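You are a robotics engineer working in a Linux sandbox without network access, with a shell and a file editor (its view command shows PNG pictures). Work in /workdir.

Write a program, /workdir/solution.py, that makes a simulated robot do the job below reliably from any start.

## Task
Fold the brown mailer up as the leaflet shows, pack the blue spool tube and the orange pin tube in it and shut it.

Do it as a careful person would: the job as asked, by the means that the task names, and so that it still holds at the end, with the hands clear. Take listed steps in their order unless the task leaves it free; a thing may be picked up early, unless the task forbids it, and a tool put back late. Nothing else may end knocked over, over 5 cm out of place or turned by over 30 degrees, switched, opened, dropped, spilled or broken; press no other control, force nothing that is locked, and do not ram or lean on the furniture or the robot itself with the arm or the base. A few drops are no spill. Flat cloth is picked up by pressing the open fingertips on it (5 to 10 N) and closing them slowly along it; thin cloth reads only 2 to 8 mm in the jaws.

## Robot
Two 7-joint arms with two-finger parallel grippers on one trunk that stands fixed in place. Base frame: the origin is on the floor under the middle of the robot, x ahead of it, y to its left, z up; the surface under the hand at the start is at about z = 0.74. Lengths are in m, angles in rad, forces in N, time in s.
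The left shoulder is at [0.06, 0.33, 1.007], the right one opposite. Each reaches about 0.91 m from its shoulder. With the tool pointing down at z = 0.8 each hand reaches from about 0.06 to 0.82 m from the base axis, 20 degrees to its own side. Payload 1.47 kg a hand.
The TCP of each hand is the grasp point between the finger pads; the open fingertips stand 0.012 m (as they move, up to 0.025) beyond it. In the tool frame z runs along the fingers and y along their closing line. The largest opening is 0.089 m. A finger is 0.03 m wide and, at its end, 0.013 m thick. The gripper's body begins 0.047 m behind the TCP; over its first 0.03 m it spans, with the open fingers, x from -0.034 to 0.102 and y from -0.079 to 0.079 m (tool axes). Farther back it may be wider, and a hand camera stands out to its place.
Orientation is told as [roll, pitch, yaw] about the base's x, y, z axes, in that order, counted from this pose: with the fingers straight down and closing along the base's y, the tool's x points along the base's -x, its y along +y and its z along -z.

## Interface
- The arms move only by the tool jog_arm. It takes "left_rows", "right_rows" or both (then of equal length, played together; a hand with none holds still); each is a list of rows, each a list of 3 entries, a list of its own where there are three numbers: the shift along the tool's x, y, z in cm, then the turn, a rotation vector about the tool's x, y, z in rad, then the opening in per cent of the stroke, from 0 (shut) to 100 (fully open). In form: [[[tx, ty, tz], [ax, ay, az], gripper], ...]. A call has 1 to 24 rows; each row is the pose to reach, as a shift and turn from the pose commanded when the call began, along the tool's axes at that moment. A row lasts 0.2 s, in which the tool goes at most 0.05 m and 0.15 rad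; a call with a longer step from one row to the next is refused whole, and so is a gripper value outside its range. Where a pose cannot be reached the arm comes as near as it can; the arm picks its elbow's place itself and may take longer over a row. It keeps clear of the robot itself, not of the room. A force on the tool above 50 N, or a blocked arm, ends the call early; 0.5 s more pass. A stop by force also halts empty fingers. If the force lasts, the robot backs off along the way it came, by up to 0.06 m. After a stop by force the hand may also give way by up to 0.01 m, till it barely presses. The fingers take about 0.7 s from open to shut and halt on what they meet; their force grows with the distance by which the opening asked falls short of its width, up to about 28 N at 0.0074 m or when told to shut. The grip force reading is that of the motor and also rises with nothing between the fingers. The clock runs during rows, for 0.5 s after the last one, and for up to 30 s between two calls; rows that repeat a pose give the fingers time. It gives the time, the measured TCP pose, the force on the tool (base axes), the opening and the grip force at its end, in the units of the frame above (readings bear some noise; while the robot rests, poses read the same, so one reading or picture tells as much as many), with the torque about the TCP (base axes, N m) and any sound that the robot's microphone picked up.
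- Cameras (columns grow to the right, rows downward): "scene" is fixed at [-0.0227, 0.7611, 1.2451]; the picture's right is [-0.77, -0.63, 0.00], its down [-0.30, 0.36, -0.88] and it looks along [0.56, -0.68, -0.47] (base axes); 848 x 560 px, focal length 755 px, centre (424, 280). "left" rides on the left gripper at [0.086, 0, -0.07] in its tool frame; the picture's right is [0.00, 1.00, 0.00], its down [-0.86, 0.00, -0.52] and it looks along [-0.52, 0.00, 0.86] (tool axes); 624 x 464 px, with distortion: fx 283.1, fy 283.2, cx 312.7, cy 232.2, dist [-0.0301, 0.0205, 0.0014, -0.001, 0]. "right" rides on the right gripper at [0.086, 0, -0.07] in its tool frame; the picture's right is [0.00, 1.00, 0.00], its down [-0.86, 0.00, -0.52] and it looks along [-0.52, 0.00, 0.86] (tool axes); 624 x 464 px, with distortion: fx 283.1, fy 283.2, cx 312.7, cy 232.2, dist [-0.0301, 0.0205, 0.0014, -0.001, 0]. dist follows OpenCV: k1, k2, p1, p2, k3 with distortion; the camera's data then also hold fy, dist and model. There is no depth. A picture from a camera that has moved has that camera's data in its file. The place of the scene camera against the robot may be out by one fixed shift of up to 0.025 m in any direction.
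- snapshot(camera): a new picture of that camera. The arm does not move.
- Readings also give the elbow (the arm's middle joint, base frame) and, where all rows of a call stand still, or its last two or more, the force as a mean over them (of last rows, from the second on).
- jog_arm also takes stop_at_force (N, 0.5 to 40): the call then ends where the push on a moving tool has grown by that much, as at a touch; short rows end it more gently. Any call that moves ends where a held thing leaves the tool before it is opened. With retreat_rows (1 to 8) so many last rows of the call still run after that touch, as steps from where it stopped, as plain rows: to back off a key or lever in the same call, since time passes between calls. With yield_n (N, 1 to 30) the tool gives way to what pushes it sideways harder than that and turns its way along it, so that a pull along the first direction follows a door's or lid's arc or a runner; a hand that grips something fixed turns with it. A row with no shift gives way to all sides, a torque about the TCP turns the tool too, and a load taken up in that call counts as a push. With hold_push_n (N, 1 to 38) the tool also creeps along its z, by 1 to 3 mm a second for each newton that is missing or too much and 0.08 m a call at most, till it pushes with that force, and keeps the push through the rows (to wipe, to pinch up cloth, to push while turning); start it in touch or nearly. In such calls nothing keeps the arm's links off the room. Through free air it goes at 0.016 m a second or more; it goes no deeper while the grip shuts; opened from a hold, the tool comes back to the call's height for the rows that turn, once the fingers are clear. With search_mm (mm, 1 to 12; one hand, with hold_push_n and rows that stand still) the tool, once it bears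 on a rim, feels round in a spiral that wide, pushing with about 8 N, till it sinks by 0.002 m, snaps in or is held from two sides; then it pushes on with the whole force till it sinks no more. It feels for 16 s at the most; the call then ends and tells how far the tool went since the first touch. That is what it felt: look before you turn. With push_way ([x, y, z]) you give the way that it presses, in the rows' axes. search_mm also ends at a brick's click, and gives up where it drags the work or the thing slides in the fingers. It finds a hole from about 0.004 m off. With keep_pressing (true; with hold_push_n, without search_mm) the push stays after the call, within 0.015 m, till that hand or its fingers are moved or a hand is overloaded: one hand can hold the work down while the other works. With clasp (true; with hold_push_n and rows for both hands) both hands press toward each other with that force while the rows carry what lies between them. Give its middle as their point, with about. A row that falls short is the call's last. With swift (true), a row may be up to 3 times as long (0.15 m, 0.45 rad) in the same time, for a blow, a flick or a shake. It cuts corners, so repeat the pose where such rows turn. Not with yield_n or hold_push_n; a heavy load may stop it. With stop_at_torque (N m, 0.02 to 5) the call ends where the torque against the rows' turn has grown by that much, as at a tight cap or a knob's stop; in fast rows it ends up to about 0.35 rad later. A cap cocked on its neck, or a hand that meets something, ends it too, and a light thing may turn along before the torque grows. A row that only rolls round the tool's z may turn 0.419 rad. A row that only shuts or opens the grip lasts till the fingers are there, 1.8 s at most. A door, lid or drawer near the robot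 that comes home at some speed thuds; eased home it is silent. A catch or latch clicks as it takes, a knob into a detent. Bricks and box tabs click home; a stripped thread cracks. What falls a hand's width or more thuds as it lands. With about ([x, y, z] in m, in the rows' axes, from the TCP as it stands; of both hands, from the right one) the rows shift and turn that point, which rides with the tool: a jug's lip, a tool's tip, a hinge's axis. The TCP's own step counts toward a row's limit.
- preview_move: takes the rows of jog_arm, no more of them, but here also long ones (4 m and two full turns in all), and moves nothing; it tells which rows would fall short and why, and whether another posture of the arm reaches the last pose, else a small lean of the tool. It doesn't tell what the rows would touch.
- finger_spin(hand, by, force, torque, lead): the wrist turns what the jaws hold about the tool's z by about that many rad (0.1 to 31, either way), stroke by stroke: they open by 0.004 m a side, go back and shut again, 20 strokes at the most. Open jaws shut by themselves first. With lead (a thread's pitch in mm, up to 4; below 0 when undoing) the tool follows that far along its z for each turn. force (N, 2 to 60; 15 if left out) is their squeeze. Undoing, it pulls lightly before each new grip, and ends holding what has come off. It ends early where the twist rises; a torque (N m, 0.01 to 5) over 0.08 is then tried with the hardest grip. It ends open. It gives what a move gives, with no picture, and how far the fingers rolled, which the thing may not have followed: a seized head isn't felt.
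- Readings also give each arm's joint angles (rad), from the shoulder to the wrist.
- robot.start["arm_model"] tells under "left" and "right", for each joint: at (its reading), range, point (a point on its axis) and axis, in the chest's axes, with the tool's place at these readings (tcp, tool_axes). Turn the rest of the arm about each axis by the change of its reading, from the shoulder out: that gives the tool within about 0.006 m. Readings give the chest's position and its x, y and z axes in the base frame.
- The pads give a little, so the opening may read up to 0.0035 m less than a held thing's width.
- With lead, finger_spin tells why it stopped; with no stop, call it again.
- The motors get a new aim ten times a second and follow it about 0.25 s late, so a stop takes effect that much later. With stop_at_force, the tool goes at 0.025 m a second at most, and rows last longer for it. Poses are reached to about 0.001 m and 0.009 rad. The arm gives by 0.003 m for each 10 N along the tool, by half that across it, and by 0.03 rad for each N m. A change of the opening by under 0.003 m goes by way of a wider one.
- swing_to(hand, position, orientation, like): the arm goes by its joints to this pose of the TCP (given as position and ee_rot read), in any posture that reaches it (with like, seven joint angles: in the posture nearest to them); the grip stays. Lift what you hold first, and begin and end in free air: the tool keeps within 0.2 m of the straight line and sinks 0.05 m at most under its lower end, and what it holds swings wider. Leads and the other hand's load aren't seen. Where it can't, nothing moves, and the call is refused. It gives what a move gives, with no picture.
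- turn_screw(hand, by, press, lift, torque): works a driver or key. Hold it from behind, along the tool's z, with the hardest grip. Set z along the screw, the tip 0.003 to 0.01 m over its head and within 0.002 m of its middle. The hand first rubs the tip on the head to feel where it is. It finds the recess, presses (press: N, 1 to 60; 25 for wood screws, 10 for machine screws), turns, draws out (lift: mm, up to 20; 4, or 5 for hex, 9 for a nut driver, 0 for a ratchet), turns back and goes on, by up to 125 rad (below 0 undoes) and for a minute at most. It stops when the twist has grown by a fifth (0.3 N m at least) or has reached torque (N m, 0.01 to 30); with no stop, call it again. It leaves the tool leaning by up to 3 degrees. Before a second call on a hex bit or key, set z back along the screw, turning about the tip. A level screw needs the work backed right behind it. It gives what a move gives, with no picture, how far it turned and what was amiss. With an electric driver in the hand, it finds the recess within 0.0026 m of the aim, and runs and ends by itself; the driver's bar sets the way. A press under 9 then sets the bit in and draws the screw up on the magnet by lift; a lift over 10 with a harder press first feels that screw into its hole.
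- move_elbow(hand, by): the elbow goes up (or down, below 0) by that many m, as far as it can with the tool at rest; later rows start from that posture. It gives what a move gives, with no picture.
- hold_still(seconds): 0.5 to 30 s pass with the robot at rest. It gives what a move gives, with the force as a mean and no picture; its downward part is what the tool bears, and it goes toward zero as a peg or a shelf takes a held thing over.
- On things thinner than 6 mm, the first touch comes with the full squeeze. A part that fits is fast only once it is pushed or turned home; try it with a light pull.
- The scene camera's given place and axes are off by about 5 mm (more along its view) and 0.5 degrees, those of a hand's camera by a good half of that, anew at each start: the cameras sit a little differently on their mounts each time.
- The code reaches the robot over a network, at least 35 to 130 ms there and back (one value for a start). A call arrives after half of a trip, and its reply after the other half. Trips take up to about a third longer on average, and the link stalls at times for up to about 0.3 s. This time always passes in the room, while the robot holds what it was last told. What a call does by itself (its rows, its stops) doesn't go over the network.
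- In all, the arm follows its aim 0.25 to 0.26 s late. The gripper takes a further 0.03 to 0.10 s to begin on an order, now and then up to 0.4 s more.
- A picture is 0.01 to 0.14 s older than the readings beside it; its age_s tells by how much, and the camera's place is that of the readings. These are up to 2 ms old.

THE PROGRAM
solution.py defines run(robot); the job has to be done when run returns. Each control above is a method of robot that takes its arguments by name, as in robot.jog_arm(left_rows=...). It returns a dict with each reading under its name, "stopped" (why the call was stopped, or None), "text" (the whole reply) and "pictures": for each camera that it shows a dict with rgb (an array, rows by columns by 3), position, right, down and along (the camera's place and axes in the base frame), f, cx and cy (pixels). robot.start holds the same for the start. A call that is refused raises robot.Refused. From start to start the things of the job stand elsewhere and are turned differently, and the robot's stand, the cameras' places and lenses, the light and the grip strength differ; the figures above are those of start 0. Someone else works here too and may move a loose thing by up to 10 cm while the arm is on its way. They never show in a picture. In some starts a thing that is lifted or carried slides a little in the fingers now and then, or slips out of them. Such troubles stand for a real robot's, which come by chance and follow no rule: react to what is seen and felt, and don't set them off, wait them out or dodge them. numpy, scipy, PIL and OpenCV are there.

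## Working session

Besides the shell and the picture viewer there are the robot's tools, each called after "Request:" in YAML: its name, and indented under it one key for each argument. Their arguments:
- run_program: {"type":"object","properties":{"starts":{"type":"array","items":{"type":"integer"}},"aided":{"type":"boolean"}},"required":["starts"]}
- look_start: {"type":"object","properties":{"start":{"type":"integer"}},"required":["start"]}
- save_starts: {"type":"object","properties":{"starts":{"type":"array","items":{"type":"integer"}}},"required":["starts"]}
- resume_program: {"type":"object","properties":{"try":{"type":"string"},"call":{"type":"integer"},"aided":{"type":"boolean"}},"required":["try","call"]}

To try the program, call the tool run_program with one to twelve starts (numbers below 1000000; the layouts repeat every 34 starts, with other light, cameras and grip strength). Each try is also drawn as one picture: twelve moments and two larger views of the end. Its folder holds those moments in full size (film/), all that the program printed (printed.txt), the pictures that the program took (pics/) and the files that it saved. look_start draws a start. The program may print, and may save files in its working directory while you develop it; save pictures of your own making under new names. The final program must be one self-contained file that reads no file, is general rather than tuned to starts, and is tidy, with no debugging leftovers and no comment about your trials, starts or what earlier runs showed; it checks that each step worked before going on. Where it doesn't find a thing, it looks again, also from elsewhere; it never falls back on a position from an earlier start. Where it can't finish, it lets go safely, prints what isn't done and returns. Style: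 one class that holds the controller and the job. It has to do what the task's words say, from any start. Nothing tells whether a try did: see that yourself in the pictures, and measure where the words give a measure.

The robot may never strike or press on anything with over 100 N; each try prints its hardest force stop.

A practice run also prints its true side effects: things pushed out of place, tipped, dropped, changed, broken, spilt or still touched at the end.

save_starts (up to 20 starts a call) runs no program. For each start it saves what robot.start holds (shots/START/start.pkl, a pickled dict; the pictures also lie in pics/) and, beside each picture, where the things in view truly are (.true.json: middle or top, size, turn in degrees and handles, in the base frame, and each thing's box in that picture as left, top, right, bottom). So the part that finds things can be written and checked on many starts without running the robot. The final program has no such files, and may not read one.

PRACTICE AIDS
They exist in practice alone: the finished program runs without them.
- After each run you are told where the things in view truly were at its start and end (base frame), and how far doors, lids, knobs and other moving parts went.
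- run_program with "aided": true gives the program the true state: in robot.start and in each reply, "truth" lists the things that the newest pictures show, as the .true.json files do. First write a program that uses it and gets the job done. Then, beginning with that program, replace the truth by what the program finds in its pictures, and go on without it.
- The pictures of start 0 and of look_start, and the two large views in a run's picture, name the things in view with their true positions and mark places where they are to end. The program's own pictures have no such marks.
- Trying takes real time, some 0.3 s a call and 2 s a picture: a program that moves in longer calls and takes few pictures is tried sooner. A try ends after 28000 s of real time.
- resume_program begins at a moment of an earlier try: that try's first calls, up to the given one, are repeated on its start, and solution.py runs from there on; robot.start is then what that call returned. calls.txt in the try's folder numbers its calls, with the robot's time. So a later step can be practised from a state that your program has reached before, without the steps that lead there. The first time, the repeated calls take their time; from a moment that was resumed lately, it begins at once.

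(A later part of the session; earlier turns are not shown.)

```bash
cd /workdir; cat src/a_head.py src/b_model.py
```

```text
"""Fold a roll-end mailer from its flat blank, pack two tubes in it and shut it.

Lengths are in mm and angles in degrees. The room frame has X to the robot's right, Y ahead
and Z up from the table top. The mailer frame lies in the middle of the mailer's floor, with
y toward the lid. A hand pose is the vector (tip x, y, z, lean x, lean y, spin, gap): the place
of the finger tips, how the hand leans from upright, the bearing of its camera and its opening.
"""
import re
from types import SimpleNamespace

import cv2
import numpy as np
from scipy.linalg import block_diag
from scipy.optimize import least_squares
from scipy.spatial import ConvexHull
from scipy.spatial.transform import Rotation

HANDS = ("left", "right")
CAMERAS = HANDS + ("scene",)
TO_ROOM = np.array([[0.0, -1, 0], [1, 0, 0], [0, 0, 1]])
TOOL_DOWN = np.diag([-1.0, 1, -1])
TABLE = np.array([0, 0, 0.74])
UP = np.array([0.0, 0, 1])
OPEN = 88.8
FINGER = 14.2
HALF = 1.5
LID_HINGE = np.array([26, 51.5, 60.6])
MOUNT_SLACK = np.array([[3, 3, 3, 0.3, 0.3, 0.3]] * 2 + [[12, 12, 12, 0.5, 0.5, 0.5]])
CELL = 5
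GRID = np.stack(np.meshgrid(np.arange(-850, 850, CELL), np.arange(200, 1050, CELL), [0.0]), -1)[:, :, 0]
TABLE_TINT = (-0.29, -0.19)

TUBE_WIDTH = 26
BLUE = SimpleNamespace(name="blue spool tube", length=110, hand="left", hue=-1, least=(0.85, 0.85))
ORANGE = SimpleNamespace(name="orange pin tube", length=82, hand="right", hue=1, least=(0.52, 0.27))

SHOULDERS = {"left": np.array([0.06, 0.33, 1.007]), "right": np.array([0.06, -0.33, 1.007])}
LINKS = np.array([[0, 0, 0], [0, 0, 0], [0, 0, 0.293], [0.0525, 0, 0], [-0.0775, 0, 0.3425],
                  [0, 0, 0], [-0.076, 0, 0.097]])
FLANGE = 0.1498
JOINT_LOW = np.array([-3.054, -2.024, -3.054, -0.052, -3.054, -1.658, -3.054])
JOINT_HIGH = np.array([3.054, 2.059, 3.054, 3.159, 3.054, 3.106, 3.054])


class Setback(Exception):
    """A step went wrong and may be tried again."""


class Unfinished(Exception):
    """The job cannot go on."""


def vec(*values):
    return np.array(values, float)


def sin(angle):
    return np.sin(np.radians(angle))


def cos(angle):
    return np.cos(np.radians(angle))


def bearing(v):
    return np.degrees(np.arctan2(v[1], v[0]))


def wrap(angle, period=360):
    return (angle + period / 2) % period - period / 2


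def turn_x(angle):
    c, s = cos(angle), sin(angle)
    return np.array([[1, 0, 0], [0, c, -s], [0, s, c]])


def turn_y(angle):
    c, s = cos(angle), sin(angle)
    return np.array([[c, 0, s], [0, 1, 0], [-s, 0, c]])


def turn_z(angle):
    c, s = cos(angle), sin(angle)
    return np.array([[c, -s, 0], [s, c, 0], [0, 0, 1]])


def turn(rotation_vector):
    return Rotation.from_rotvec(rotation_vector, degrees=True).as_matrix()


def to_room(point):
    return TO_ROOM @ (np.asarray(point) - TABLE) * 1000


def corners(xs, ys, zs):
    return np.array([(x, y, z) for x in xs for y in ys for z in zs], float)


# Hand poses

def tip_length(gap):
    """How far the finger tips stand beyond the TCP at this opening."""
    return 55 * np.sqrt(1 - ((gap / 2 - 8.94) / 55) ** 2) - 30.04


def tool_axes(lean, spin):
    return turn((-lean[1], lean[0], 0)) @ turn_z(spin - 180) @ TOOL_DOWN


def pose(point, lean=(0, 0), spin=0, gap=0, contact=(0, 0, 0)):
    """The pose that brings contact (in tool axes, from between the finger tips) to point."""
    return np.r_[vec(*point) - tool_axes(lean, spin) @ vec(*contact), lean, spin, gap]


def pose_from_axes(tip, axes, gap, near_spin):
    back = -axes[:, 2]
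    off = max(np.hypot(back[0], back[1]), 1e-9)
    lean = back[:2] / off * bearing((back[2], off))
    spin = bearing(turn((lean[1], -lean[0], 0)) @ axes[:, 0])
    return np.r_[tip, lean, near_spin + wrap(spin - near_spin), gap]


def touching(point, normal, lean, spin):
    """The pose with the shut finger tips against the plane through point."""
    x, y, z = tool_axes(lean, spin).T @ normal
    depth = FINGER * abs(x) + max(7 * abs(y), 12.7 * abs(y) + 5 * z)
    return pose(vec(*point) + depth * normal, lean, spin)


def tcp(p):
    axes = tool_axes(p[3:5], p[5])
    return p[:3] - axes[:, 2] * tip_length(p[6]), axes


def moved(p, x=0, y=0, z=0):
    return p + vec(x, y, z, 0, 0, 0, 0)


def raised(p, z):
    return moved(p, z=z)


def opened(p, gap):
    return np.r_[p[:6], gap]


def carried(p, origin, yaw):
    """The pose p of a frame that lies at origin and is turned by yaw."""
    axes = turn_z(yaw)
    return np.r_[np.r_[origin, 0] + axes @ p[:3], axes[:2, :2] @ p[3:5], p[5] + yaw, p[6]]


def mirrored(p):
    return vec(-p[0], p[1], p[2], -p[3], p[4], 180 - p[5], p[6])


def mirrored_in_y(p):
    return vec(p[0], -p[1], p[2], p[3], -p[4], 360 - p[5], p[6])


def hook(hinge, length, angle, depth, bite=0, x=35, lean=27):
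    """The narrow side of the fingers under the end of a panel that points at the robot.

    The panel is hinged at y = hinge and stands at angle; the finger tips reach depth past its end.
    """
    axes = turn_x(-angle)
    end = vec(x, hinge, HALF) + axes @ vec(0, bite - length, -HALF)
    way = vec(0, -sin(lean), cos(lean)) if angle < 90 - lean else -axes[:, 1]
    return pose(end - depth * way, (0, -lean), 270, contact=(-FINGER, 0, 0))


def shoulder(hand):
    return to_room(SHOULDERS[hand])[:2]


def reaching_lean(hand, point):
    """Upright where the arm reaches so, else leaning toward its shoulder."""
    way = shoulder(hand) - point[:2]
    distance = np.linalg.norm(way)
    return way / distance * np.clip((distance - 680) / 4.2, 0, 35)


def hand_shapes(p):
    """Convex hulls that cover a hand at pose p, as arrays of corners."""
    place, axes = tcp(p)
    half, tip = p[6] / 2, tip_length(p[6])
    shapes = [corners((-36, 36), (-54, 54), (-47, -150)), corners((-60, -30), (-24, 24), (-78, -127)),
              corners((36, 106), (-16, 16), (-72, -128))]
    for side in (vec(1, 1, 1), vec(1, -1, 1)):
        shapes.append(corners((-15, 15), (half, half + 13), (tip, tip - 38)) * side)
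        shapes.append(np.r_[corners((-15, 15), (half + 2, half + 13), (tip - 14,)),
                            corners((-15, 15), (half + 2, half + 36), (tip - 62,)),
                            corners((-15, 15), (14, 50), (-60,))] * side)
        shapes.append(corners((-8, 8), (50, 88), (-47, -95)) * side)
    return [shape @ axes.T + place for shape in shapes]


def clearance(p, points):
    """How far the points stay from a hand at pose p; below zero where they are inside it."""
    hulls = (ConvexHull(shape).equations for shape in hand_shapes(p))
    return min((points @ planes[:, :3].T + planes[:, 3]).max(1).min() for planes in hulls)


# Arm kinematics, in the robot's own base frame (m, rad)

def forward(hand, joints):
    """The TCP, the tool's axes, and a point on and the direction of each joint's axis."""
    sign = -1 if hand == "left" else 1
    place, axes, points, hinges = SHOULDERS[hand], np.eye(3), [], []
    for index, (link, angle) in enumerate(zip(LINKS, np.degrees(joints))):
        place = place + axes @ link
        points.append(place)
        hinges.append(axes[:, 1] if index % 2 else axes[:, 2] * sign)
        axes = axes @ (turn_y(angle) if index % 2 else turn_z(sign * angle))
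    return place + axes[:, 2] * FLANGE, axes * vec(-1, -1, 1), np.array(points), np.array(hinges)


def posture(hand, p):
    """Joint angles with the elbow upright for a room pose, and by how many mm they miss it."""
    place, axes = tcp(p)
    place, axes = TO_ROOM.T @ place / 1000 + TABLE, TO_ROOM.T @ axes
    sign = 1 if hand == "left" else -1
    way = bearing(TO_ROOM @ (place - SHOULDERS[hand]))
    joints = vec(sign * np.radians(way - 90), 0, 0, 2, 0, 1, sign * np.radians(p[5] - way))
    for _ in range(60):
        tip, tool, points, hinges = forward(hand, joints)
        error = np.r_[place - tip, 0.3 * Rotation.from_matrix(axes @ tool.T).as_rotvec()]
        jacobian = np.r_[np.cross(hinges, tip - points).T, 0.3 * hinges.T]
        inverse = jacobian.T @ np.linalg.inv(jacobian @ jacobian.T + 1e-5 * np.eye(6))
        step = inverse @ error - 0.3 * joints[2] * (np.eye(7) - inverse @ jacobian)[:, 2]
        joints = np.clip(joints + step / max(1, abs(step).max() / 0.3), JOINT_LOW, JOINT_HIGH)
        if abs(step).max() < 2e-4:
            break
    return joints, 1000 * np.linalg.norm(error)


# The mailer: panels of card, each hinged to its parent along its own x axis

def both_halves(*half):
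    return list(half) + [(-x, y) for x, y in half[::-1]]


def mailer_panels():
    """name: (parent, middle of the hinge on the parent, bearing of the hinge, outline)."""
    ear = [(3.3, 0), (3.3, 46), (6, 47.9), (40.5, 47.9), (54.6, 23), (56.4, 0)]
    wing = [(1.5, 0), (3, 8.5), (13.5, 25), (32, 41.7), (45, 49.8), (75.5, 49.8), (93, 0)]
    panels = {
        "floor": (None, (0, 0), 0, both_halves((88.3, -51.5), (88.3, 51.5))),
        "front": ("floor", (0, -51.5), 180, both_halves((85, 0), (85, 58.4), (11, 58.4), (8, 52), (3, 48.4))),
        "back": ("floor", (0, 51.5), 0, both_halves((85, 0), (85, 59.1))),
        "lid": ("back", (0, 59.1), 0, both_halves((77, 0), (77, 99.4))),
        "flap": ("lid", (0, 99.4), 0, both_halves((71.8, 0), (71.6, 33), (66, 45.3), (55, 52.6))),
    }
    for side, k in (("left", -1), ("right", 1)):
        for name, parent, x, outline in (("front ear", "front", -85 * k, ear),
                                         ("back ear", "back", 85 * k, ear), ("wing", "lid", 77 * k, wing)):
            sign = -np.sign(x)
            panels[f"{side} {name}"] = (parent, (x, 0), 90 * sign, [(a * sign, b) for a, b in outline])
        panels[f"{side} outer"] = ("floor", (88.3 * k, 0), -90 * k, both_halves((52.8, 0), (52.8, 59)))
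        panels[f"{side} top"] = (f"{side} outer", (0, 59), 0, both_halves((48.6, 0), (48.6, 6.7)))
        panels[f"{side} inner"] = (f"{side} top", (0, 6.7), 0, both_halves((48.4, 0), (45.6, 57.6), (10, 57.6), (7, 60.2)))
    return panels


def mailer_model():
    """The panels as masks, with points along their edges and over their faces."""
    panels = mailer_panels()
    names = list(panels)
    masks = np.zeros((len(names), 400, 400), np.uint8)
    carries = np.eye(len(names), dtype=bool)
    edges, faces = [], []
    for index, (parent, _, _, outline) in enumerate(panels.values()):
        outline = np.array(outline, np.float32)
        if cv2.contourArea(outline, True) < 0:
            outline = outline[::-1]
        cv2.fillPoly(masks[index], [np.round((outline + (100, 80)) * 32).astype(np.int32)], 1, shift=4)
        if parent:
            carries[index] |= carries[names.index(parent)]
        for a, b in zip(outline, np.roll(outline, -1, 0)):
            length = np.linalg.norm(b - a)
            count = round(length / 6)
            edges += [(index, *(a + (b - a) * (i + 0.5) / count), *((b - a) / length)) for i in range(count)]
        faces += [(index, x, y) for x in range(-77, 78, 22) for y in range(-35, 100, 22)
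                  if cv2.pointPolygonTest(outline, (x, y), True) > 4]
    edges, faces = np.array(edges), np.array(faces)
    return SimpleNamespace(panels=panels, names=names, masks=masks, carries=carries,
                           edge_panel=edges[:, 0].astype(int), edge=edges[:, 1:3], edge_way=edges[:, 3:],
                           face_panel=faces[:, 0].astype(int), face=faces[:, 1:])


MODEL = mailer_model()


def panel_frames(state):
    """Origins and axes of all panels. A state is X, Y, yaw and the fold of each further panel."""
    origins, axes = [vec(state[0], state[1], HALF)], [turn_z(state[2])]
    for (parent, hinge, way, _), fold in zip(list(MODEL.panels.values())[1:], state[3:]):
        index = MODEL.names.index(parent)
        origins.append(origins[index] + axes[index][:, :2] @ hinge)
        axes.append(axes[index] @ turn_z(way) @ turn_x(fold))
    return np.array(origins), np.array(axes)


def on_panels(frames, panel, points):
    return frames[0][panel] + np.einsum("nij,nj->ni", frames[1][panel][:, :, :2], points)


def first_card(frames, eye, points):
    """Where the rays from eye to points first meet card, as a share of their length."""
    origins, axes = frames
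    start = np.einsum("pji,pj->pi", axes, eye - origins)[:, None]
    way = (points - eye) @ axes
    first = np.full(len(points), np.inf)
    for face in (-HALF, HALF):
        share = (face - start[..., 2]) / (way[..., 2] + 1e-9)
        cell = np.clip((start[..., :2] + share[..., None] * way[..., :2] + (100, 80)) * 2 + 0.5, 0, 399).astype(int)
        met = MODEL.masks[np.arange(len(axes))[:, None], cell[..., 1], cell[..., 0]] & (share > 0)
        first = np.minimum(first, np.where(met, share, np.inf).min(0))
    return first
```

```bash
cd /workdir; cat src/c2_ctl.py src/d_vis.py
```

```text
class MailerJob:
    """The controller and the job.

    Steps are written for the mailer's left side, with the left hand working and the right hand
    helping. With side set to "right" they are mirrored and the hands change roles.
    """

    def __init__(self, robot):
        self.robot = robot
        self.reading = robot.start
        self.aimed = {}
        for hand, sign in zip(HANDS, (1, -1)):
            way = bearing(to_room(self.reading[hand + "_position"])[:2] - shoulder(hand))
            self.aimed[hand] = pose(UP, spin=way + sign * np.degrees(self.reading[hand + "_joint angles"][6]))
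            self.aimed[hand] = self.measured(hand)
        self.tint = {}
        self.mounts = np.zeros(MOUNT_SLACK.shape)
        self.mounts_known = np.diag(MOUNT_SLACK.ravel() ** -2)
        self.state = np.zeros(len(MODEL.names) + 2)
        self.side = "left"
        self.holder = None
        self.outlook = pose((-165, 0, 140), (-20, 0), 0)
        self.tubes = {}
        self.edge = self.sides = self.clear = self.home = self.stand = None

    # Moving

    @property
    def worker(self):
        return self.side

    @property
    def helper(self):
        return "right" if self.side == "left" else "left"

    def panel(self, name):
        return MODEL.names.index(name if name in MODEL.names else f"{self.side} {name}")

    def fold(self, name):
        return self.state[self.panel(name) + 2]

    def in_room(self, p):
        return carried(p if self.side == "left" else mirrored(p), self.state[:2], self.state[2])

    def in_mailer(self, p):
        p = carried(moved(p, -self.state[0], -self.state[1]), (0, 0), -self.state[2])
        return p if self.side == "left" else mirrored(p)

    def gap(self, hand):
        return min(OPEN, 1000 * self.reading[hand + "_finger_gap"])

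    def force(self, hand):
        return TO_ROOM @ self.reading[hand + "_wrist_force"]

    def measured(self, hand):
        axes = TO_ROOM @ Rotation.from_euler("xyz", self.reading[hand + "_ee_rot"]).as_matrix() @ TOOL_DOWN
        tip = to_room(self.reading[hand + "_position"]) + axes[:, 2] * tip_length(self.gap(hand))
        return pose_from_axes(tip, axes, self.gap(hand), self.aimed[hand][5])

    def resume(self):
        """After a stop the hands are aimed at where they stand."""
        for hand in HANDS:
            self.aimed[hand] = opened(self.measured(hand), self.aimed[hand][6])

    def jog(self, ways, speed=40, turn_rate=7.5, hold=0, **options):
        """Take hands together through their lists of room poses, by speed mm and turn_rate degrees a row.

        Card that slides off between open fingers stops the robot as a lost load does; then the move
        goes on. A grip that matters is checked by its width afterwards.
        """
        rows = {hand: [self.aimed[hand]] for hand in ways}
        for index in range(max(map(len, ways.values()))):
            legs = {hand: (rows[hand][-1], way[min(index, len(way) - 1)]) for hand, way in ways.items()}
            count = 1 + int(max(max(np.linalg.norm(tcp(b)[0] - tcp(a)[0]) / speed, np.linalg.norm((b - a)[:3]) / speed,
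                                    np.linalg.norm((b - a)[3:6]) / turn_rate, abs(b[6] - a[6]) / 25)
                                for a, b in legs.values()))
            for hand, (a, b) in legs.items():
                rows[hand] += list(np.linspace(a, b, count + 1)[1:])
        rows = {hand: way[1:] + way[-1:] * hold for hand, way in rows.items()}
        for first in range(0, max(map(len, rows.values())), 24):
            orders = {}
            for hand, way in rows.items():
                place, axes = tcp(self.aimed[hand])
                orders[hand + "_rows"] = [[(axes.T @ (tcp(p)[0] - place) / 10).tolist(),
                                           Rotation.from_matrix(axes.T @ tcp(p)[1]).as_rotvec().tolist(),
                                           float(np.clip(100 * p[6] / OPEN, 0, 100))] for p in way[first:first + 24]]
            self.reading = self.robot.jog_arm(**orders, **options)
            self.aimed.update({hand: way[first:first + 24][-1] for hand, way in rows.items()})
            slip = re.search(r"row (\d+).*left the tool", self.reading["stopped"] or "")
            if slip:
                rest = {hand: rows.get(hand, [])[first + int(slip[1]):] or [self.aimed[hand]] for hand in HANDS}
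                self.resume()
                return self.jog(rest, speed, turn_rate, **options)
            if self.reading["stopped"] or "out of reach" in self.reading["text"]:
                self.resume()
                raise Setback(self.reading["stopped"] or "out of reach")

    def swing(self, hand, p):
        """Take a hand through free air to a room pose, with its elbow upright."""
        p = opened(p, self.aimed[hand][6])
        if abs(p - self.aimed[hand]).max() < 1.5:
            return
        place, axes = tcp(p)
        try:
            self.reading = self.robot.swing_to(
                hand=hand, position=(TO_ROOM.T @ place / 1000 + TABLE).tolist(), like=posture(hand, p)[0].tolist(),
                orientation=Rotation.from_matrix(TO_ROOM.T @ axes @ TOOL_DOWN).as_euler("xyz").tolist())
        except self.robot.Refused:
            self.jog({hand: [p]})
            return
        self.aimed[hand] = p
        if self.reading["stopped"]:
            self.resume()
            raise Setback(self.reading["stopped"])

    def move(self, work=None, assist=None, **options):
        """Jog the working and the helping hand through a pose, or a list of poses, in the mailer's frame."""
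        self.jog({hand: [self.in_room(p) for p in np.atleast_2d(way)]
                  for hand, way in ((self.worker, work), (self.helper, assist)) if way is not None}, **options)

    def reach(self, work=None, assist=None):
        """Swing the hands to poses in the mailer's frame."""
        for hand, p in ((self.worker, work), (self.helper, assist)):
            if p is not None:
                self.swing(hand, self.in_room(p))

    def pose_of(self, hand):
        return self.in_mailer(self.aimed[hand])

    def wait(self, seconds):
        self.reading = self.robot.hold_still(seconds=seconds)

    def bear_down(self, hand, push):
        """Press down with a hand that is about in touch, and ease off what it pushes sideways."""
        for _ in range(4):
            excess = self.force(hand) - push * UP
            if np.linalg.norm(excess) < 2.5:
                return
            self.jog({hand: [moved(self.aimed[hand], *0.55 * excess)]}, speed=6, hold=3)
        if self.force(hand)[2] < 0.6 * push:
            raise Setback("the hand does not bear on the card")

    def touch(self, hand, p, force):
        """Lower a hand toward a room pose until it meets something. Gives how far it stays above the pose."""
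        try:
            self.jog({hand: [p]}, stop_at_force=force)
        except Setback:
            return self.aimed[hand][2] - p[2]
        return 0

    def back_off(self, *hands):
        """Draw hands back along their fingers and then up, clear of everything."""
        for hand in hands:
            for _ in range(3):
                p = self.aimed[hand]
                loose = opened(p, min(OPEN, self.gap(hand) + 10)) if self.gap(hand) > 2 else p
                back = moved(loose, *(-np.clip(130 - p[2], 30, 70) * tcp(p)[1][:, 2]))
                try:
                    self.jog({hand: [loose, loose, back]}, speed=12)
                    self.jog({hand: [raised(back, max(0, 150 - back[2]))]})
                    break
                except Setback:
                    continue

    def achieve(self, what, done, step, check, tries=3):
        """Do a step and check on it until it is done. What says why the job ends without it, if it does."""
        for _ in range(tries):
            if done():
                return
            try:
                if self.holder == self.helper and not self.pinching():
                    self.release_front()
                    self.hold_front()
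                step()
            except Setback:
                self.back_off(*(hand for hand in HANDS if hand != self.holder))
            check()
        if what and not done():
            raise Unfinished(what)

    def crease(self, name, step, rest, enough, *hands):
        """Do a step until a panel, which it should leave at rest degrees, stays at enough or more."""
        guesses = [{name: angle} for angle in (rest, *range(0, 125, 20))]
        self.achieve(f"the {name} panel does not stay folded", lambda: self.fold(name) >= enough, step,
                     lambda: self.look(*(hands or (self.worker,)), guesses=guesses))

    # Seeing

    def view(self, camera, picture=None):
        """A picture as maps of colours, with the pixels that the robot leaves free."""
        picture = picture or self.robot.snapshot(camera=camera)["pictures"][camera]
        focal, centre = vec(picture["f"], picture.get("fy", picture["f"])), vec(picture["cx"], picture["cy"])
        lens = np.array([[focal[0], 0, centre[0]], [0, focal[1], centre[1]], [0, 0, 1]])
        rgb = cv2.undistort(np.ascontiguousarray(picture["rgb"]), lens, vec(*picture.get("dist", [0] * 5)))
        tint = self.tint.setdefault(camera, card_tint(rgb))
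        red, yellow, light = tints(rgb)
        red, yellow = red - tint[0], yellow - tint[1]
        axes = TO_ROOM @ np.array([picture[key] for key in ("right", "down", "along")]).T
        view = SimpleNamespace(camera=camera, focal=focal, centre=centre, red=red, yellow=yellow, light=light,
                               mount=(to_room(picture["position"]), Rotation.from_matrix(axes).as_matrix()))
        self.aim(view)
        view.warmth = warmth(rgb) - sum(tint)
        view.card = ramp(red, -0.24, -0.04) * ramp(red, 0.3, 0.18)
        view.dark = ramp(cv2.morphologyEx(light, cv2.MORPH_BLACKHAT, np.ones((11, 11))), 0.05, 0.5)
        hidden = np.ones(red.shape, np.uint8)
        hidden[3:-3, 3:-3] = 0
        for shape in self.robot_shapes():
            outline = shadow(view, shape)
            if outline is not None:
                cv2.fillConvexPoly(hidden, outline, 1)
        view.free = 1 - cv2.dilate(hidden, np.ones((7, 7), np.uint8)).astype(np.float32)
        return view

    def aim(self, view):
        """Place a view's camera where it was found to sit on its mount."""
        eye, axes = view.mount
        error = self.mounts[CAMERAS.index(view.camera)]
        view.eye, view.axes = eye + axes @ error[:3], axes @ turn(error[3:])

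    def robot_shapes(self):
        ball = np.array([p / np.linalg.norm(p) for p in corners(*[(-1, 0, 1)] * 3) if p.any()])
        shapes = []
        for hand in HANDS:
            shapes += hand_shapes(self.measured(hand))
            tip, tool, joints, _ = forward(hand, self.reading[hand + "_joint angles"])
            chain = [to_room(p) for p in (SHOULDERS[hand] - 0.3 * UP, *joints[1:5], joints[6], tip - 0.15 * tool[:, 2])]
            for a, b, radius in zip(chain, chain[1:], (85, 85, 80, 75, 70, 52)):
                shapes.append(np.r_[a + radius * ball, b + radius * ball])
        return shapes

    def fit(self, views, state, slack, calibrate=False, reaches=(16, 12, 8, 5, 3, 2, 2)):
        """Fit the mailer's state to the views; slack tells how far each part of it may be off.

        Gives the state, a score of the edges found against those missed, and the share of the
        outline that was found. With calibrate the cameras' mounts are fitted too.
        """
        size = len(state)
        start = np.r_[state, self.mounts.ravel()]
        known = block_diag(np.diag(slack ** -2.0), self.mounts_known + (0 if calibrate else 1e8) * np.eye(self.mounts.size))
        values = start.copy()
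        for reach in reaches:
            frames = panel_frames(values[:size])
            matches = [match_edges(view, frames, reach) for view in views]
            rows = np.concatenate([edge_slopes(view, frames, match) for view, match in zip(views, matches)])
            offset, quality, grain, outline, shaded = (np.concatenate([getattr(match, key) for match in matches])
                                                       for key in ("offset", "quality", "grain", "outline", "shaded"))
            weight = np.where(shaded, 0.1, 0.2) * ramp(quality, 0.15, 0.5) / (0.5 + (0.6 / grain) ** 2)
            step = np.zeros(len(values))
            for _ in range(5):
                misfit = (offset - rows @ step) / (0.4 + 0.25 * reach / grain)
                weighted = rows.T * (weight / (1 + misfit ** 2) ** 2)
                normal = weighted @ rows + known
                step = np.linalg.solve(normal, weighted @ offset - known @ (values - start))
            values += step
            self.mounts = values[size:].reshape(self.mounts.shape).copy()
            for view in views:
                self.aim(view)
        if calibrate:
            self.mounts_known = np.linalg.inv(np.linalg.inv(normal)[size:, size:])
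        found = (quality > 0.25) & (abs(offset) < 1.2 + 1.2 / grain)
        return SimpleNamespace(state=values[:size], score=(found - 0.5 + 0.25 * (shaded & ~found)).sum(),
                               share=found[outline].sum() / (outline.sum() + 5))

    def search(self, views, state, spans, steps):
        """The state, shifted and turned within spans, whose panels best cover card in the views."""
        points = on_panels(panel_frames(np.r_[0, 0, 0, state[3:]]), MODEL.face_panel, MODEL.face)
        maps = [cv2.GaussianBlur((view.card - 0.6) * view.free, (0, 0), 2) for view in views]
        best = state[:3]
        for _ in range(2):
            xs, ys, yaws = (b + np.arange(-(a // s), a // s + 1) * s for b, a, s in zip(best, spans, steps))
            places = corners(xs, ys, (0,))
            scores = np.array([sum(sample(image, project(view, places[:, None] + points @ turn_z(yaw).T)[0]).sum(1)
                                   for view, image in zip(views, maps)) for yaw in yaws])
            i, j = np.unravel_index(scores.argmax(), scores.shape)
            best = np.r_[places[j, :2], yaws[i]]
            spans, steps = vec(*steps) * 1.4, vec(*steps) / 3
        return np.r_[best[:2], wrap(best[2]), state[3:]]

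    def track(self, views, guesses=({},), calibrate=False):
        """Update the mailer's state from views. The guesses say how its panels may have been folded."""
        last = self.state.copy()
        bent = abs(last[3:]) > 6
        bent[self.panel("lid") - 1] |= self.fold("back") > 60
        last[3:] *= bent
        slack = np.r_[10, 10, 4, np.where(bent, 5, 1.5)]
        slack[[self.panel(name) + 2 for name in guesses[0]]] = 20

        def variants(state):
            states = np.tile(state, (len(guesses), 1))
            for variant, guess in zip(states, guesses):
                variant[[self.panel(name) + 2 for name in guess]] = list(guess.values())
            return states

        for lost in (False, True):
            fits = [self.fit(views, self.search(views, state, (130, 130, 40), (26, 26, 13)) if lost else state, slack)
                    for state in variants(last)]
            rough = max(fits, key=lambda fit: fit.score).state
            fits = [self.fit(views, state, slack, reaches=(4, 3, 2, 2)) for state in variants(rough)] + fits
            top = max(fit.score for fit in fits)
            best = next(fit for fit in fits if fit.score > top - 2)
            if best.share > 0.6:
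                self.state = (self.fit(views, best.state, slack, True) if calibrate else best).state
                return
        raise Setback("the mailer is not to be seen")

    def look(self, *hands, guesses=({},), calibrate=False):
        """Find the mailer with these hands' cameras, each from its own side, and from higher up if that fails."""
        for height in (0, 70):
            for hand in hands:
                p = raised(self.outlook, height)
                self.swing(hand, carried(p if hand == "left" else mirrored(p), self.state[:2], self.state[2]))
            views = [self.view(camera) for camera in (*hands, "scene")]
            try:
                self.track(views, guesses, calibrate)
                return views
            except Setback as setback:
                trouble = str(setback)
        raise Unfinished(trouble)

    def tube_in(self, views, tube, perched=False):
        """The place of a tube in the views, or None."""
        blobs = [blob for view in views for blob in tube_blobs(view, tube)
                 if self.sides[0] - 40 < blob.place[0] < self.sides[1] + 40 and self.edge - 60 < blob.place[1] < 1100]
        groups = [[b for b in blobs if np.linalg.norm(b.place - a.place) < 60 + 50 * perched] for a in blobs]
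        if not groups:
            return None
        group = max(groups, key=lambda group: sum(min(blob.size, 1) for blob in group))
        place, misfit = fit_tube(tube, group, panel_frames(self.state), perched)
        return place if misfit < 3 + 2 * perched else None
```

```bash
cd /workdir; cat src/e_lay.py
```

```text
    # Finding the things and laying them out

    def survey(self):
        """Find the blank, calibrate the cameras on it from two sides, and map the table."""
        slack = np.r_[30, 30, 15, np.full(16, 0.3)]
        for ahead in (470, 560, 420):
            self.mounts, self.mounts_known = 0 * self.mounts, np.diag(MOUNT_SLACK.ravel() ** -2)
            self.bring({"left": pose((-200, ahead, 300), (0, 10), -90), "right": pose((200, ahead, 300), (0, 10), 270)})
            overview = [self.view(camera) for camera in CAMERAS]
            state = self.search(overview, np.r_[0, 580, 0, 0 * self.state[3:]], (420, 240, 180), (30, 30, 15))
            first = self.fit(overview, state, slack, True)
            x, y = np.clip(first.state[:2], (-120, 480), (120, 600))
            self.bring({"left": pose((x - 150, y, 220), spin=90), "right": pose((x + 150, y, 220), spin=90)})
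            views = [self.view(camera) for camera in CAMERAS]
            second = self.fit(views, first.state, slack, True)
            if min(first.share, second.share) > 0.75:
                break
        else:
            raise Unfinished("no flat blank is to be seen")
        self.state = second.state
        for view in overview:
            self.aim(view)
        self.map_table(overview + views, views[:2])

    def map_table(self, views, facing_robot):
        """Find the table's edge and ends, what of it is clear, and the place for folding."""
        xs, ys = GRID[0, :, 0], GRID[:, 0, 1]
        near = cells_showing(facing_robot, *TABLE_TINT)[:, abs(xs) < 450]
        self.edge = np.median(ys[near.argmax(0)[near.any(0)]]) - CELL / 2
        table = cells_showing(views, *TABLE_TINT)
        self.sides = xs[table[(ys > self.edge) & (ys < self.edge + 250)].mean(0) > 0.3][[0, -1]]
        self.clear = table | cells_showing(views, 0, 0) & grown(mailer_footprint(self.state), 10, 10)
        for tube in (BLUE, ORANGE):
            self.tubes[tube.name] = place = self.find_tube(tube, views)
            self.clear |= grown(footprint(tube_points(tube, place)), 25, 25)
        self.clear = cv2.morphologyEx(self.clear, cv2.MORPH_CLOSE, np.ones((7, 7), np.uint8))
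        self.clear[ys < self.edge] = 0
        blocked = (ys > self.edge + 280) & (self.clear[:, abs(xs + 40) < 75].mean(1) < 0.8)
        self.home = vec(-40, max(self.edge + 40, min(self.edge + 78, ys[blocked].min() - 275, 412)), 0)
        self.stand = vec(-40, max(445, self.home[1]), 0)

    def wedged(self, place):
        """How deep the blank's far end lies under something that stands on the table."""
        under = mailer_footprint(np.r_[place, self.state[3:]]) & (1 - self.clear) & (GRID[..., 1] > place[1] + 190)
        depth = CELL * under.sum(0).max()
        return depth if depth > CELL and abs(place[2]) < 40 and place[1] > self.home[1] + 10 else 0

    def next_stroke(self, place):
        """Where one stroke takes the blank: first toward the table's edge, then round its middle."""
        def middle(p):
            return p[:2] + 55 * vec(-sin(p[2]), cos(p[2]))

        if self.wedged(place):
            return place + vec(sin(place[2]), -cos(place[2]), 0) * min(self.wedged(place) + 40, place[1] - self.home[1])
        shift, swivel = middle(self.home) - middle(place), np.clip(-place[2], -45, 45)
        if shift[1] < -25 and (abs(swivel) > 8 or abs(shift[0]) > 40):
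            shift[0] = swivel = 0
        goal = np.r_[middle(place) + shift / max(1, np.linalg.norm(shift) / 130), place[2] + swivel]
        return np.r_[2 * goal[:2] - middle(goal), goal[2]]

    def needed_room(self):
        """The cells that the blank sweeps on its way home, and that the hands need round it there."""
        cells = footprint(corners((-330, 330), (self.home[1] - self.stand[1] - 110, 135), (0,)) + self.stand)
        place = self.state[:3]
        for _ in range(7):
            goal = self.next_stroke(place)
            for between in np.linspace(place, goal, 8):
                cells |= mailer_footprint(np.r_[between, self.state[3:]])
            place = goal
        return cells

    def in_the_way(self, tube):
        place = self.tubes[tube.name]
        return (grown(footprint(tube_points(tube, place)), 20, 20) & self.needed_room()).any()

    def parking_place(self, tube):
        """The nearest place where a tube, pointing ahead, is out of the way and easy to reach."""
        bad = grown(self.needed_room(), 50, tube.length / 2 + 35) | grown(1 - self.clear, 60, tube.length / 2 + 25)
        if tube.hand == "right":
            bad |= GRID[..., 0] > self.sides[1] - 105
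        distance = np.linalg.norm(GRID[..., :2] - shoulder(tube.hand), axis=2)
        cost = np.linalg.norm(GRID[..., :2] - self.tubes[tube.name][:2], axis=2)
        cost += 2 * np.maximum(0, self.edge + 130 - GRID[..., 1])
        cost[(bad > 0) | (distance > 670) | (distance < 340) | (GRID[..., 0] * shoulder(tube.hand)[0] < 0)] = np.inf
        if np.isinf(cost.min()):
            raise Unfinished(f"there is no room to put the {tube.name} aside")
        return GRID[np.unravel_index(cost.argmin(), cost.shape)]

    def park(self, tube):
        """Move a tube that lies in the way, or too far off for an upright hand."""
        def done():
            return not self.in_the_way(tube) and np.linalg.norm(self.tubes[tube.name][:2] - shoulder(tube.hand)) < 690

        def step():
            goal = self.parking_place(tube)
            held = self.pick(tube, by_ends=False)
            pitch = np.degrees(np.arcsin(tcp(held)[1][2, 0]))
            down = pose((goal[0], goal[1], held[2] + 1), (0, -pitch), 90, held[6])
            self.swing(tube.hand, raised(down, 55))
            self.set_down(tube, [raised(down, 15)], down, 50)
            self.jog({tube.hand: [raised(self.aimed[tube.hand], 110)]})

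        def check():
            self.tubes[tube.name] = self.find_tube(tube, [self.view(tube.hand)])

        self.achieve(f"the {tube.name} is in the way", done, step, check, 7)

    def rake(self):
        """Draw a wedged blank out, with a finger of each hand behind a side panel."""
        start, goal = self.state[:3].copy(), self.next_stroke(self.state[:3])
        ways = {}
        for hand, x in zip(HANDS, (-180, 180)):
            spot = carried(pose((x, 75, 0)), start[:2], start[2])
            finger = touching((x, 46 + FINGER, 0), UP, (0, -max(10, np.linalg.norm(reaching_lean(hand, spot)))), 90)
            ways[hand] = [carried(moved(finger, y=14), start[:2], start[2]), carried(finger, goal[:2], goal[2])]
        self.bring({hand: raised(way[0], 110) for hand, way in ways.items()})
        self.jog({hand: [raised(way[0], 14)] for hand, way in ways.items()}, hold=1)
        self.jog(ways, speed=6, hold=1)
        self.jog({hand: [moved(way[1], 0, 4, 15), raised(way[1], 140)] for hand, way in ways.items()})
        self.state[:3] = goal

    def drag(self):
        """Slide the flat blank one stroke toward home, under a finger of each hand."""
        start = self.state[:3].copy()
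        goal = self.next_stroke(start)
        goal += np.clip(0.2 * (goal - start), (-12, -12, -5), (12, 12, 5))
        spots = [(x * k, y) for x, y in ((120, 0), (180, 0), (50, 0), (55, -80), (108, -76), (55, 80), (108, 78),
                                         (45, 160), (100, 165)) for k in (-1, 1)]

        def ends(spot):
            return np.array([place[:2] + turn_z(place[2])[:2, :2] @ spot for place in (start, goal)])

        def merit(pair):
            left, right = map(ends, pair)
            far = max(np.linalg.norm(way - shoulder(hand), axis=1).max() for hand, way in zip(HANDS, (left, right)))
            near = min(left[:, 1].min(), right[:, 1].min())
            return (min((right - left)[:, 0].min(), 235) - 4 * max(0, max(self.edge + 30, 380) - near)
                    - max(0, far - 660) - 0.1 * abs(ends(np.mean(pair, 0) - (0, 20)) - (start[:2], goal[:2])).max()
                    - 0.05 * np.linalg.norm(np.subtract(*pair)))

        ways = {}
        for hand, spot in zip(HANDS, max(((a, b) for a in spots for b in spots), key=merit)):
            lean = reaching_lean(hand, ends(spot)[0])
            way = [carried(pose((*spot, 3)), place[:2], place[2]) for place in np.linspace(start, goal, 5)]
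            ways[hand] = [touching(p[:3], UP, lean, 90 + p[5] - (start[2] + goal[2]) / 2) for p in way]
        self.bring({hand: raised(way[0], 110) for hand, way in ways.items()})
        self.jog({hand: [raised(way[0], 12)] for hand, way in ways.items()}, hold=1)
        self.jog({hand: [raised(way[0], -6)] for hand, way in ways.items()}, speed=6, hold=1)
        self.jog({hand: [raised(p, -6) for p in way[1:]] for hand, way in ways.items()}, speed=12, turn_rate=3.5, hold=1)
        self.jog({hand: [raised(way[-1], 15), raised(way[-1], 140)] for hand, way in ways.items()})
        self.state[:3] = start + 0.82 * (goal - start)

    def bring(self, poses):
        """Take both hands to room poses side by side, first the one that moves away from the other."""
        order = HANDS if poses["left"][0] < self.aimed["left"][0] else HANDS[::-1]
        for hand in order:
            self.swing(hand, poses[hand])

    def at_home(self, leeway=1):
        return (abs(self.state[:3] - self.home) < leeway * vec(10, 5, 2)).all()

    def lay_out(self):
        """Put the tubes aside and the blank square to the table's edge, with its front wall over it."""
        def step():
            for tube in (BLUE, ORANGE):
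                self.park(tube)
            if self.wedged(self.state[:3]):
                self.rake()
            else:
                self.drag()

        def check():
            views = [self.view(camera) for camera in CAMERAS]
            try:
                self.track(views, calibrate=True)
            except Setback:
                self.survey()

        for tube in (BLUE, ORANGE):
            self.park(tube)
        self.achieve("the blank does not slide into place", self.at_home, step, check, 12)
        self.look(*HANDS, calibrate=True)

    # Handling the tubes

    def find_tube(self, tube, views, perched=False):
        """The place of a tube, from these views or else from further ones."""
        sign = np.sign(shoulder(tube.hand)[0])
        for x, y in ((300, 480), (150, 620), (350, 620), (50, 480), (None, None)):
            place = self.tube_in(views, tube, perched)
            if place is not None:
                return place
            if x:
                self.jog({tube.hand: [raised(self.aimed[tube.hand], max(0, 260 - self.aimed[tube.hand][2]))]})
                self.swing(tube.hand, pose((sign * x, y, 290), (0, 0), 90 + 180 * sign))
                views = [self.view(camera) for camera in CAMERAS]
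        raise Unfinished(f"the {tube.name} is not to be seen")

    def grip(self, tube, by_ends, gap, back=0):
        """The room pose that takes a tube by its sides or its ends, drawn back by so much along the fingers."""
        place, easy = self.tubes[tube.name], 53 if tube.hand == "left" else 127
        lean = reaching_lean(tube.hand, place)
        spin = easy + wrap(place[2] + 90 * by_ends - easy, 180)
        axes = tool_axes(lean, spin)
        height = max(10, 6 + FINGER * abs(axes[2, 0]) + (gap / 2 + 7) * abs(axes[2, 1]))
        return pose(np.r_[place[:2], 13] + axes[:, 2] * ((height - 13) / axes[2, 2] - back), lean, spin, gap)

    def elbow_room(self, tube, by_ends):
        """How far the mailer stays from the hand that would take a tube."""
        edges = on_panels(panel_frames(self.state), MODEL.edge_panel, MODEL.edge)
        return min(clearance(self.grip(tube, by_ends, OPEN, back), edges[edges[:, 2] > 10]) for back in (0, 50, 100))

    def pick(self, tube, by_ends):
        """Take a tube from the table by its sides or its ends, and lift it. Gives the pose of the grip."""
        hand, width, wide = (tube.hand, tube.length, OPEN) if by_ends else (tube.hand, TUBE_WIDTH, 55)

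        def above(distance):
            return self.grip(tube, by_ends, wide, distance)

        for distance in (120, 55, 55, 55):
            before = self.tubes[tube.name]
            if distance > 100 or np.linalg.norm((above(distance) - self.aimed[hand])[:6]) > 90:
                self.swing(hand, above(120))
            self.jog({hand: [above(distance)]}, hold=1)
            self.tubes[tube.name] = self.find_tube(tube, [self.view(hand)])
            if self.fold("back") > 60 and self.elbow_room(tube, by_ends) < 5:
                raise Setback("the box is in the way")
            if distance < 100 and np.linalg.norm(self.tubes[tube.name][:2] - before[:2]) < 6:
                break
        self.jog({hand: [above(26)]}, hold=1)
        self.jog({hand: [above(0)]}, stop_at_force=8)
        self.jog({hand: [self.grip(tube, by_ends, width - 8)]}, speed=4, hold=4)
        if abs(self.gap(hand) - width) > 4:
            raise Setback("the grip missed")
        held = self.aimed[hand]
        self.jog({hand: [raised(held, 65)]}, speed=20)
        return held

    def carry(self, tube, way, speed):
        """Take a held tube along a way of room poses."""
        self.jog({tube.hand: way}, speed=speed, hold=1)
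        if self.gap(tube.hand) < way[-1][6] + 3:
            raise Setback("the tube slipped out")

    def set_down(self, tube, way, down, gap):
        """Lower a held tube along a way of room poses until it is down, and open to gap."""
        hand = tube.hand
        self.carry(tube, way, 20)
        if self.touch(hand, down, 10) > 15:
            raise Setback("something is under the tube")
        self.jog({hand: [opened(self.aimed[hand], gap)]}, hold=3)

    def in_box(self, tube):
        """Points on a tube's edges, in the mailer's frame."""
        return (tube_points(tube, self.tubes[tube.name]) - np.r_[self.state[:2], 0]) @ turn_z(self.state[2])

    def inside(self, tube):
        return (abs(self.in_box(tube).mean(0)[:2]) < (95, 58)).all()

    def berth(self, tube):
        """The y at which a tube is to lie across the box: the blue one behind, the orange one before it."""
        return 11 if tube is BLUE else np.clip(self.in_box(BLUE)[:, 1].min() - 22, -27, -22)

    def stowed(self, tube):
        """Whether a tube leaves room for the lid, its wings and its flap, and for the tube that is to follow."""
        points = self.in_box(tube)
        front = -13 if tube is BLUE and not self.inside(ORANGE) else -43
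        return ((-73, front, -20) < points).all() and (points < (73, 58, 58)).all()

    def lay_in(self, tube):
        """Carry a tube from the table into the box."""
        gap, y = self.pick(tube, by_ends=tube is ORANGE)[6], self.berth(tube)
        self.track([self.view(self.helper), self.view("scene")])
        if tube is BLUE:
            lean, spin, wide = (0, -24), 0, 33
            way = [(-245, 15, 80), (-165, -8, 100), (0, -17, 100), (0, -7, 70), (0, 6, 40), (0, y, 27)]
        else:
            lean, spin, wide = (0, -4), -90, OPEN
            way = [(-245, 5, 80), (-185, -22, 95), (0, y - 4, 95), (0, y - 3, 70), (0, y, 28), (0, y, 14)]
        way = [self.in_room(pose(point, lean, spin, gap)) for point in way]
        self.swing(tube.hand, way[0])
        self.carry(tube, way[1:3], 40)
        self.set_down(tube, way[3:5], way[5], wide)
        self.jog({tube.hand: [opened(p, wide) for p in way[3:1:-1]]}, speed=20)
        self.move(pose((-190, -40, 150), (0, 0), spin, wide))

    def make_room(self, tube):
        """Slide the box away from a tube that lies too close to it to be taken."""
        x = self.tubes[tube.name][0]
        self.side = "left" if x < self.stand[0] else "right"
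        self.hold_front()
        try:
            self.slide_to(vec(x + 250 * np.sign(self.stand[0] - x), self.stand[1], 0))
        finally:
            self.release_front()

    def work_in_box(self, x, *points):
        """Steady the box and bring the hand of the side on which x lies. Gives points as that hand has them."""
        self.side = "left" if x < 0 else "right"
        self.steady_box(pose((92, -36, 63), (28, -8), 0))
        self.reach(pose((-190, -30, 150), (-8, 0), -75))
        return [p * (1 if x < 0 else -1, 1, 1) for p in points]

    def leave_box(self):
        self.move(raised(self.pose_of(self.worker), 80), speed=20)
        self.move(pose((-190, -30, 150), (-8, 0), -75), [raised(self.pose_of(self.helper), 40), pose((200, -40, 150))])

    def topple(self, tube):
        """Sweep a finger over the walls, to tip in a tube that stands upright or leans on one of them."""
        points = self.in_box(tube)
        high, foot = points[points[:, 2] > 60], points[points[:, 2].argsort()[:4]].mean(0)
        outmost = high[abs(high[:, 0]).argmax(), 0]
        high, = self.work_in_box(outmost if abs(outmost) > 80 else foot[0], high)
        first = high[high[:, 0] < high[:, 0].min() + 30].mean(0)
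        y = np.clip(first[1], -36, 25)
        start = pose((high[:, 0].min() - 28, y, 66), (-10, -np.clip(0.55 * (y + 26), 0, 30)), -75)
        self.move([raised(start, 75), start], hold=1)
        self.move(moved(start, np.clip(first[0] + 20, -52, 20) - start[0]), speed=8, hold=1)
        self.leave_box()

    def settle(self, tube):
        """Slide a tube that lies amiss in the box toward its berth, under a finger near one of its ends."""
        def finger(x, y, z):
            lean = np.interp(x, (-68, -48), (16, -6)), -np.clip(0.55 * (y + 26), 0, 30)
            return touching((x, y, z), UP, lean, -75)

        axis = self.in_box(tube).reshape(5, 4, 3).mean(1)
        spots = axis[1::2][axis[1::2, 0].argsort()]
        goals = corners((-tube.length / 4, tube.length / 4), (self.berth(tube),), (16,))
        index = (np.linalg.norm((goals - spots)[:, :2], axis=1) - 2 * spots[:, 2]).argmax()
        if abs(spots[1, 1] - spots[0, 1]) > spots[1, 0] - spots[0, 0]:
            index = abs(goals - spots)[:, 1].argmin()
            goals[index, 0] = axis[2, 0] - 50 * np.sign(axis[2, 0])
        spot, goal = self.work_in_box(spots[index, 0] + goals[index, 0], spots[index], goals[index])
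        x, y = np.clip(spot[:2], (-66, -29), (15, 28))
        self.move([finger(-55, y, 130), finger(x, y, 105), finger(x, y, 78)], hold=1)
        self.touch(self.worker, self.in_room(finger(x, y, 22)), 5)
        self.bear_down(self.helper, 18)
        self.bear_down(self.worker, 8)
        end = np.clip((x, y) + 1.15 * (goal - spot)[:2], (-66, -31), (15, 28))
        self.move(self.pose_of(self.worker) + finger(*end, 0) - finger(x, y, 0), speed=4, hold=2)
        self.leave_box()

    def pack(self, *tubes):
        """Get tubes into the box from wherever they lie."""
        def step():
            tube = max((tube for tube in tubes if not self.stowed(tube)),
                       key=lambda tube: (self.inside(tube), tube is ORANGE))
            self.side = tube.hand
            if self.inside(tube):
                (self.topple if self.in_box(tube)[:, 2].max() > 74 else self.settle)(tube)
            elif self.elbow_room(tube, by_ends=tube is ORANGE) < 15:
                self.make_room(tube)
            else:
                self.lay_in(tube)

        def check():
            views = self.look(*HANDS)
            above = pose((-88, -25, 154), (-25, 0), 0, OPEN)
            self.move(above, mirrored(above), hold=1)
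            views += [self.view(hand) for hand in HANDS]
            self.move(self.outlook, mirrored(self.outlook))
            for tube in tubes:
                self.tubes[tube.name] = self.find_tube(tube, views, perched=True)

        self.achieve(f"the {tubes[-1].name} does not lie in the box", lambda: all(map(self.stowed, tubes)), step, check, 12)
```

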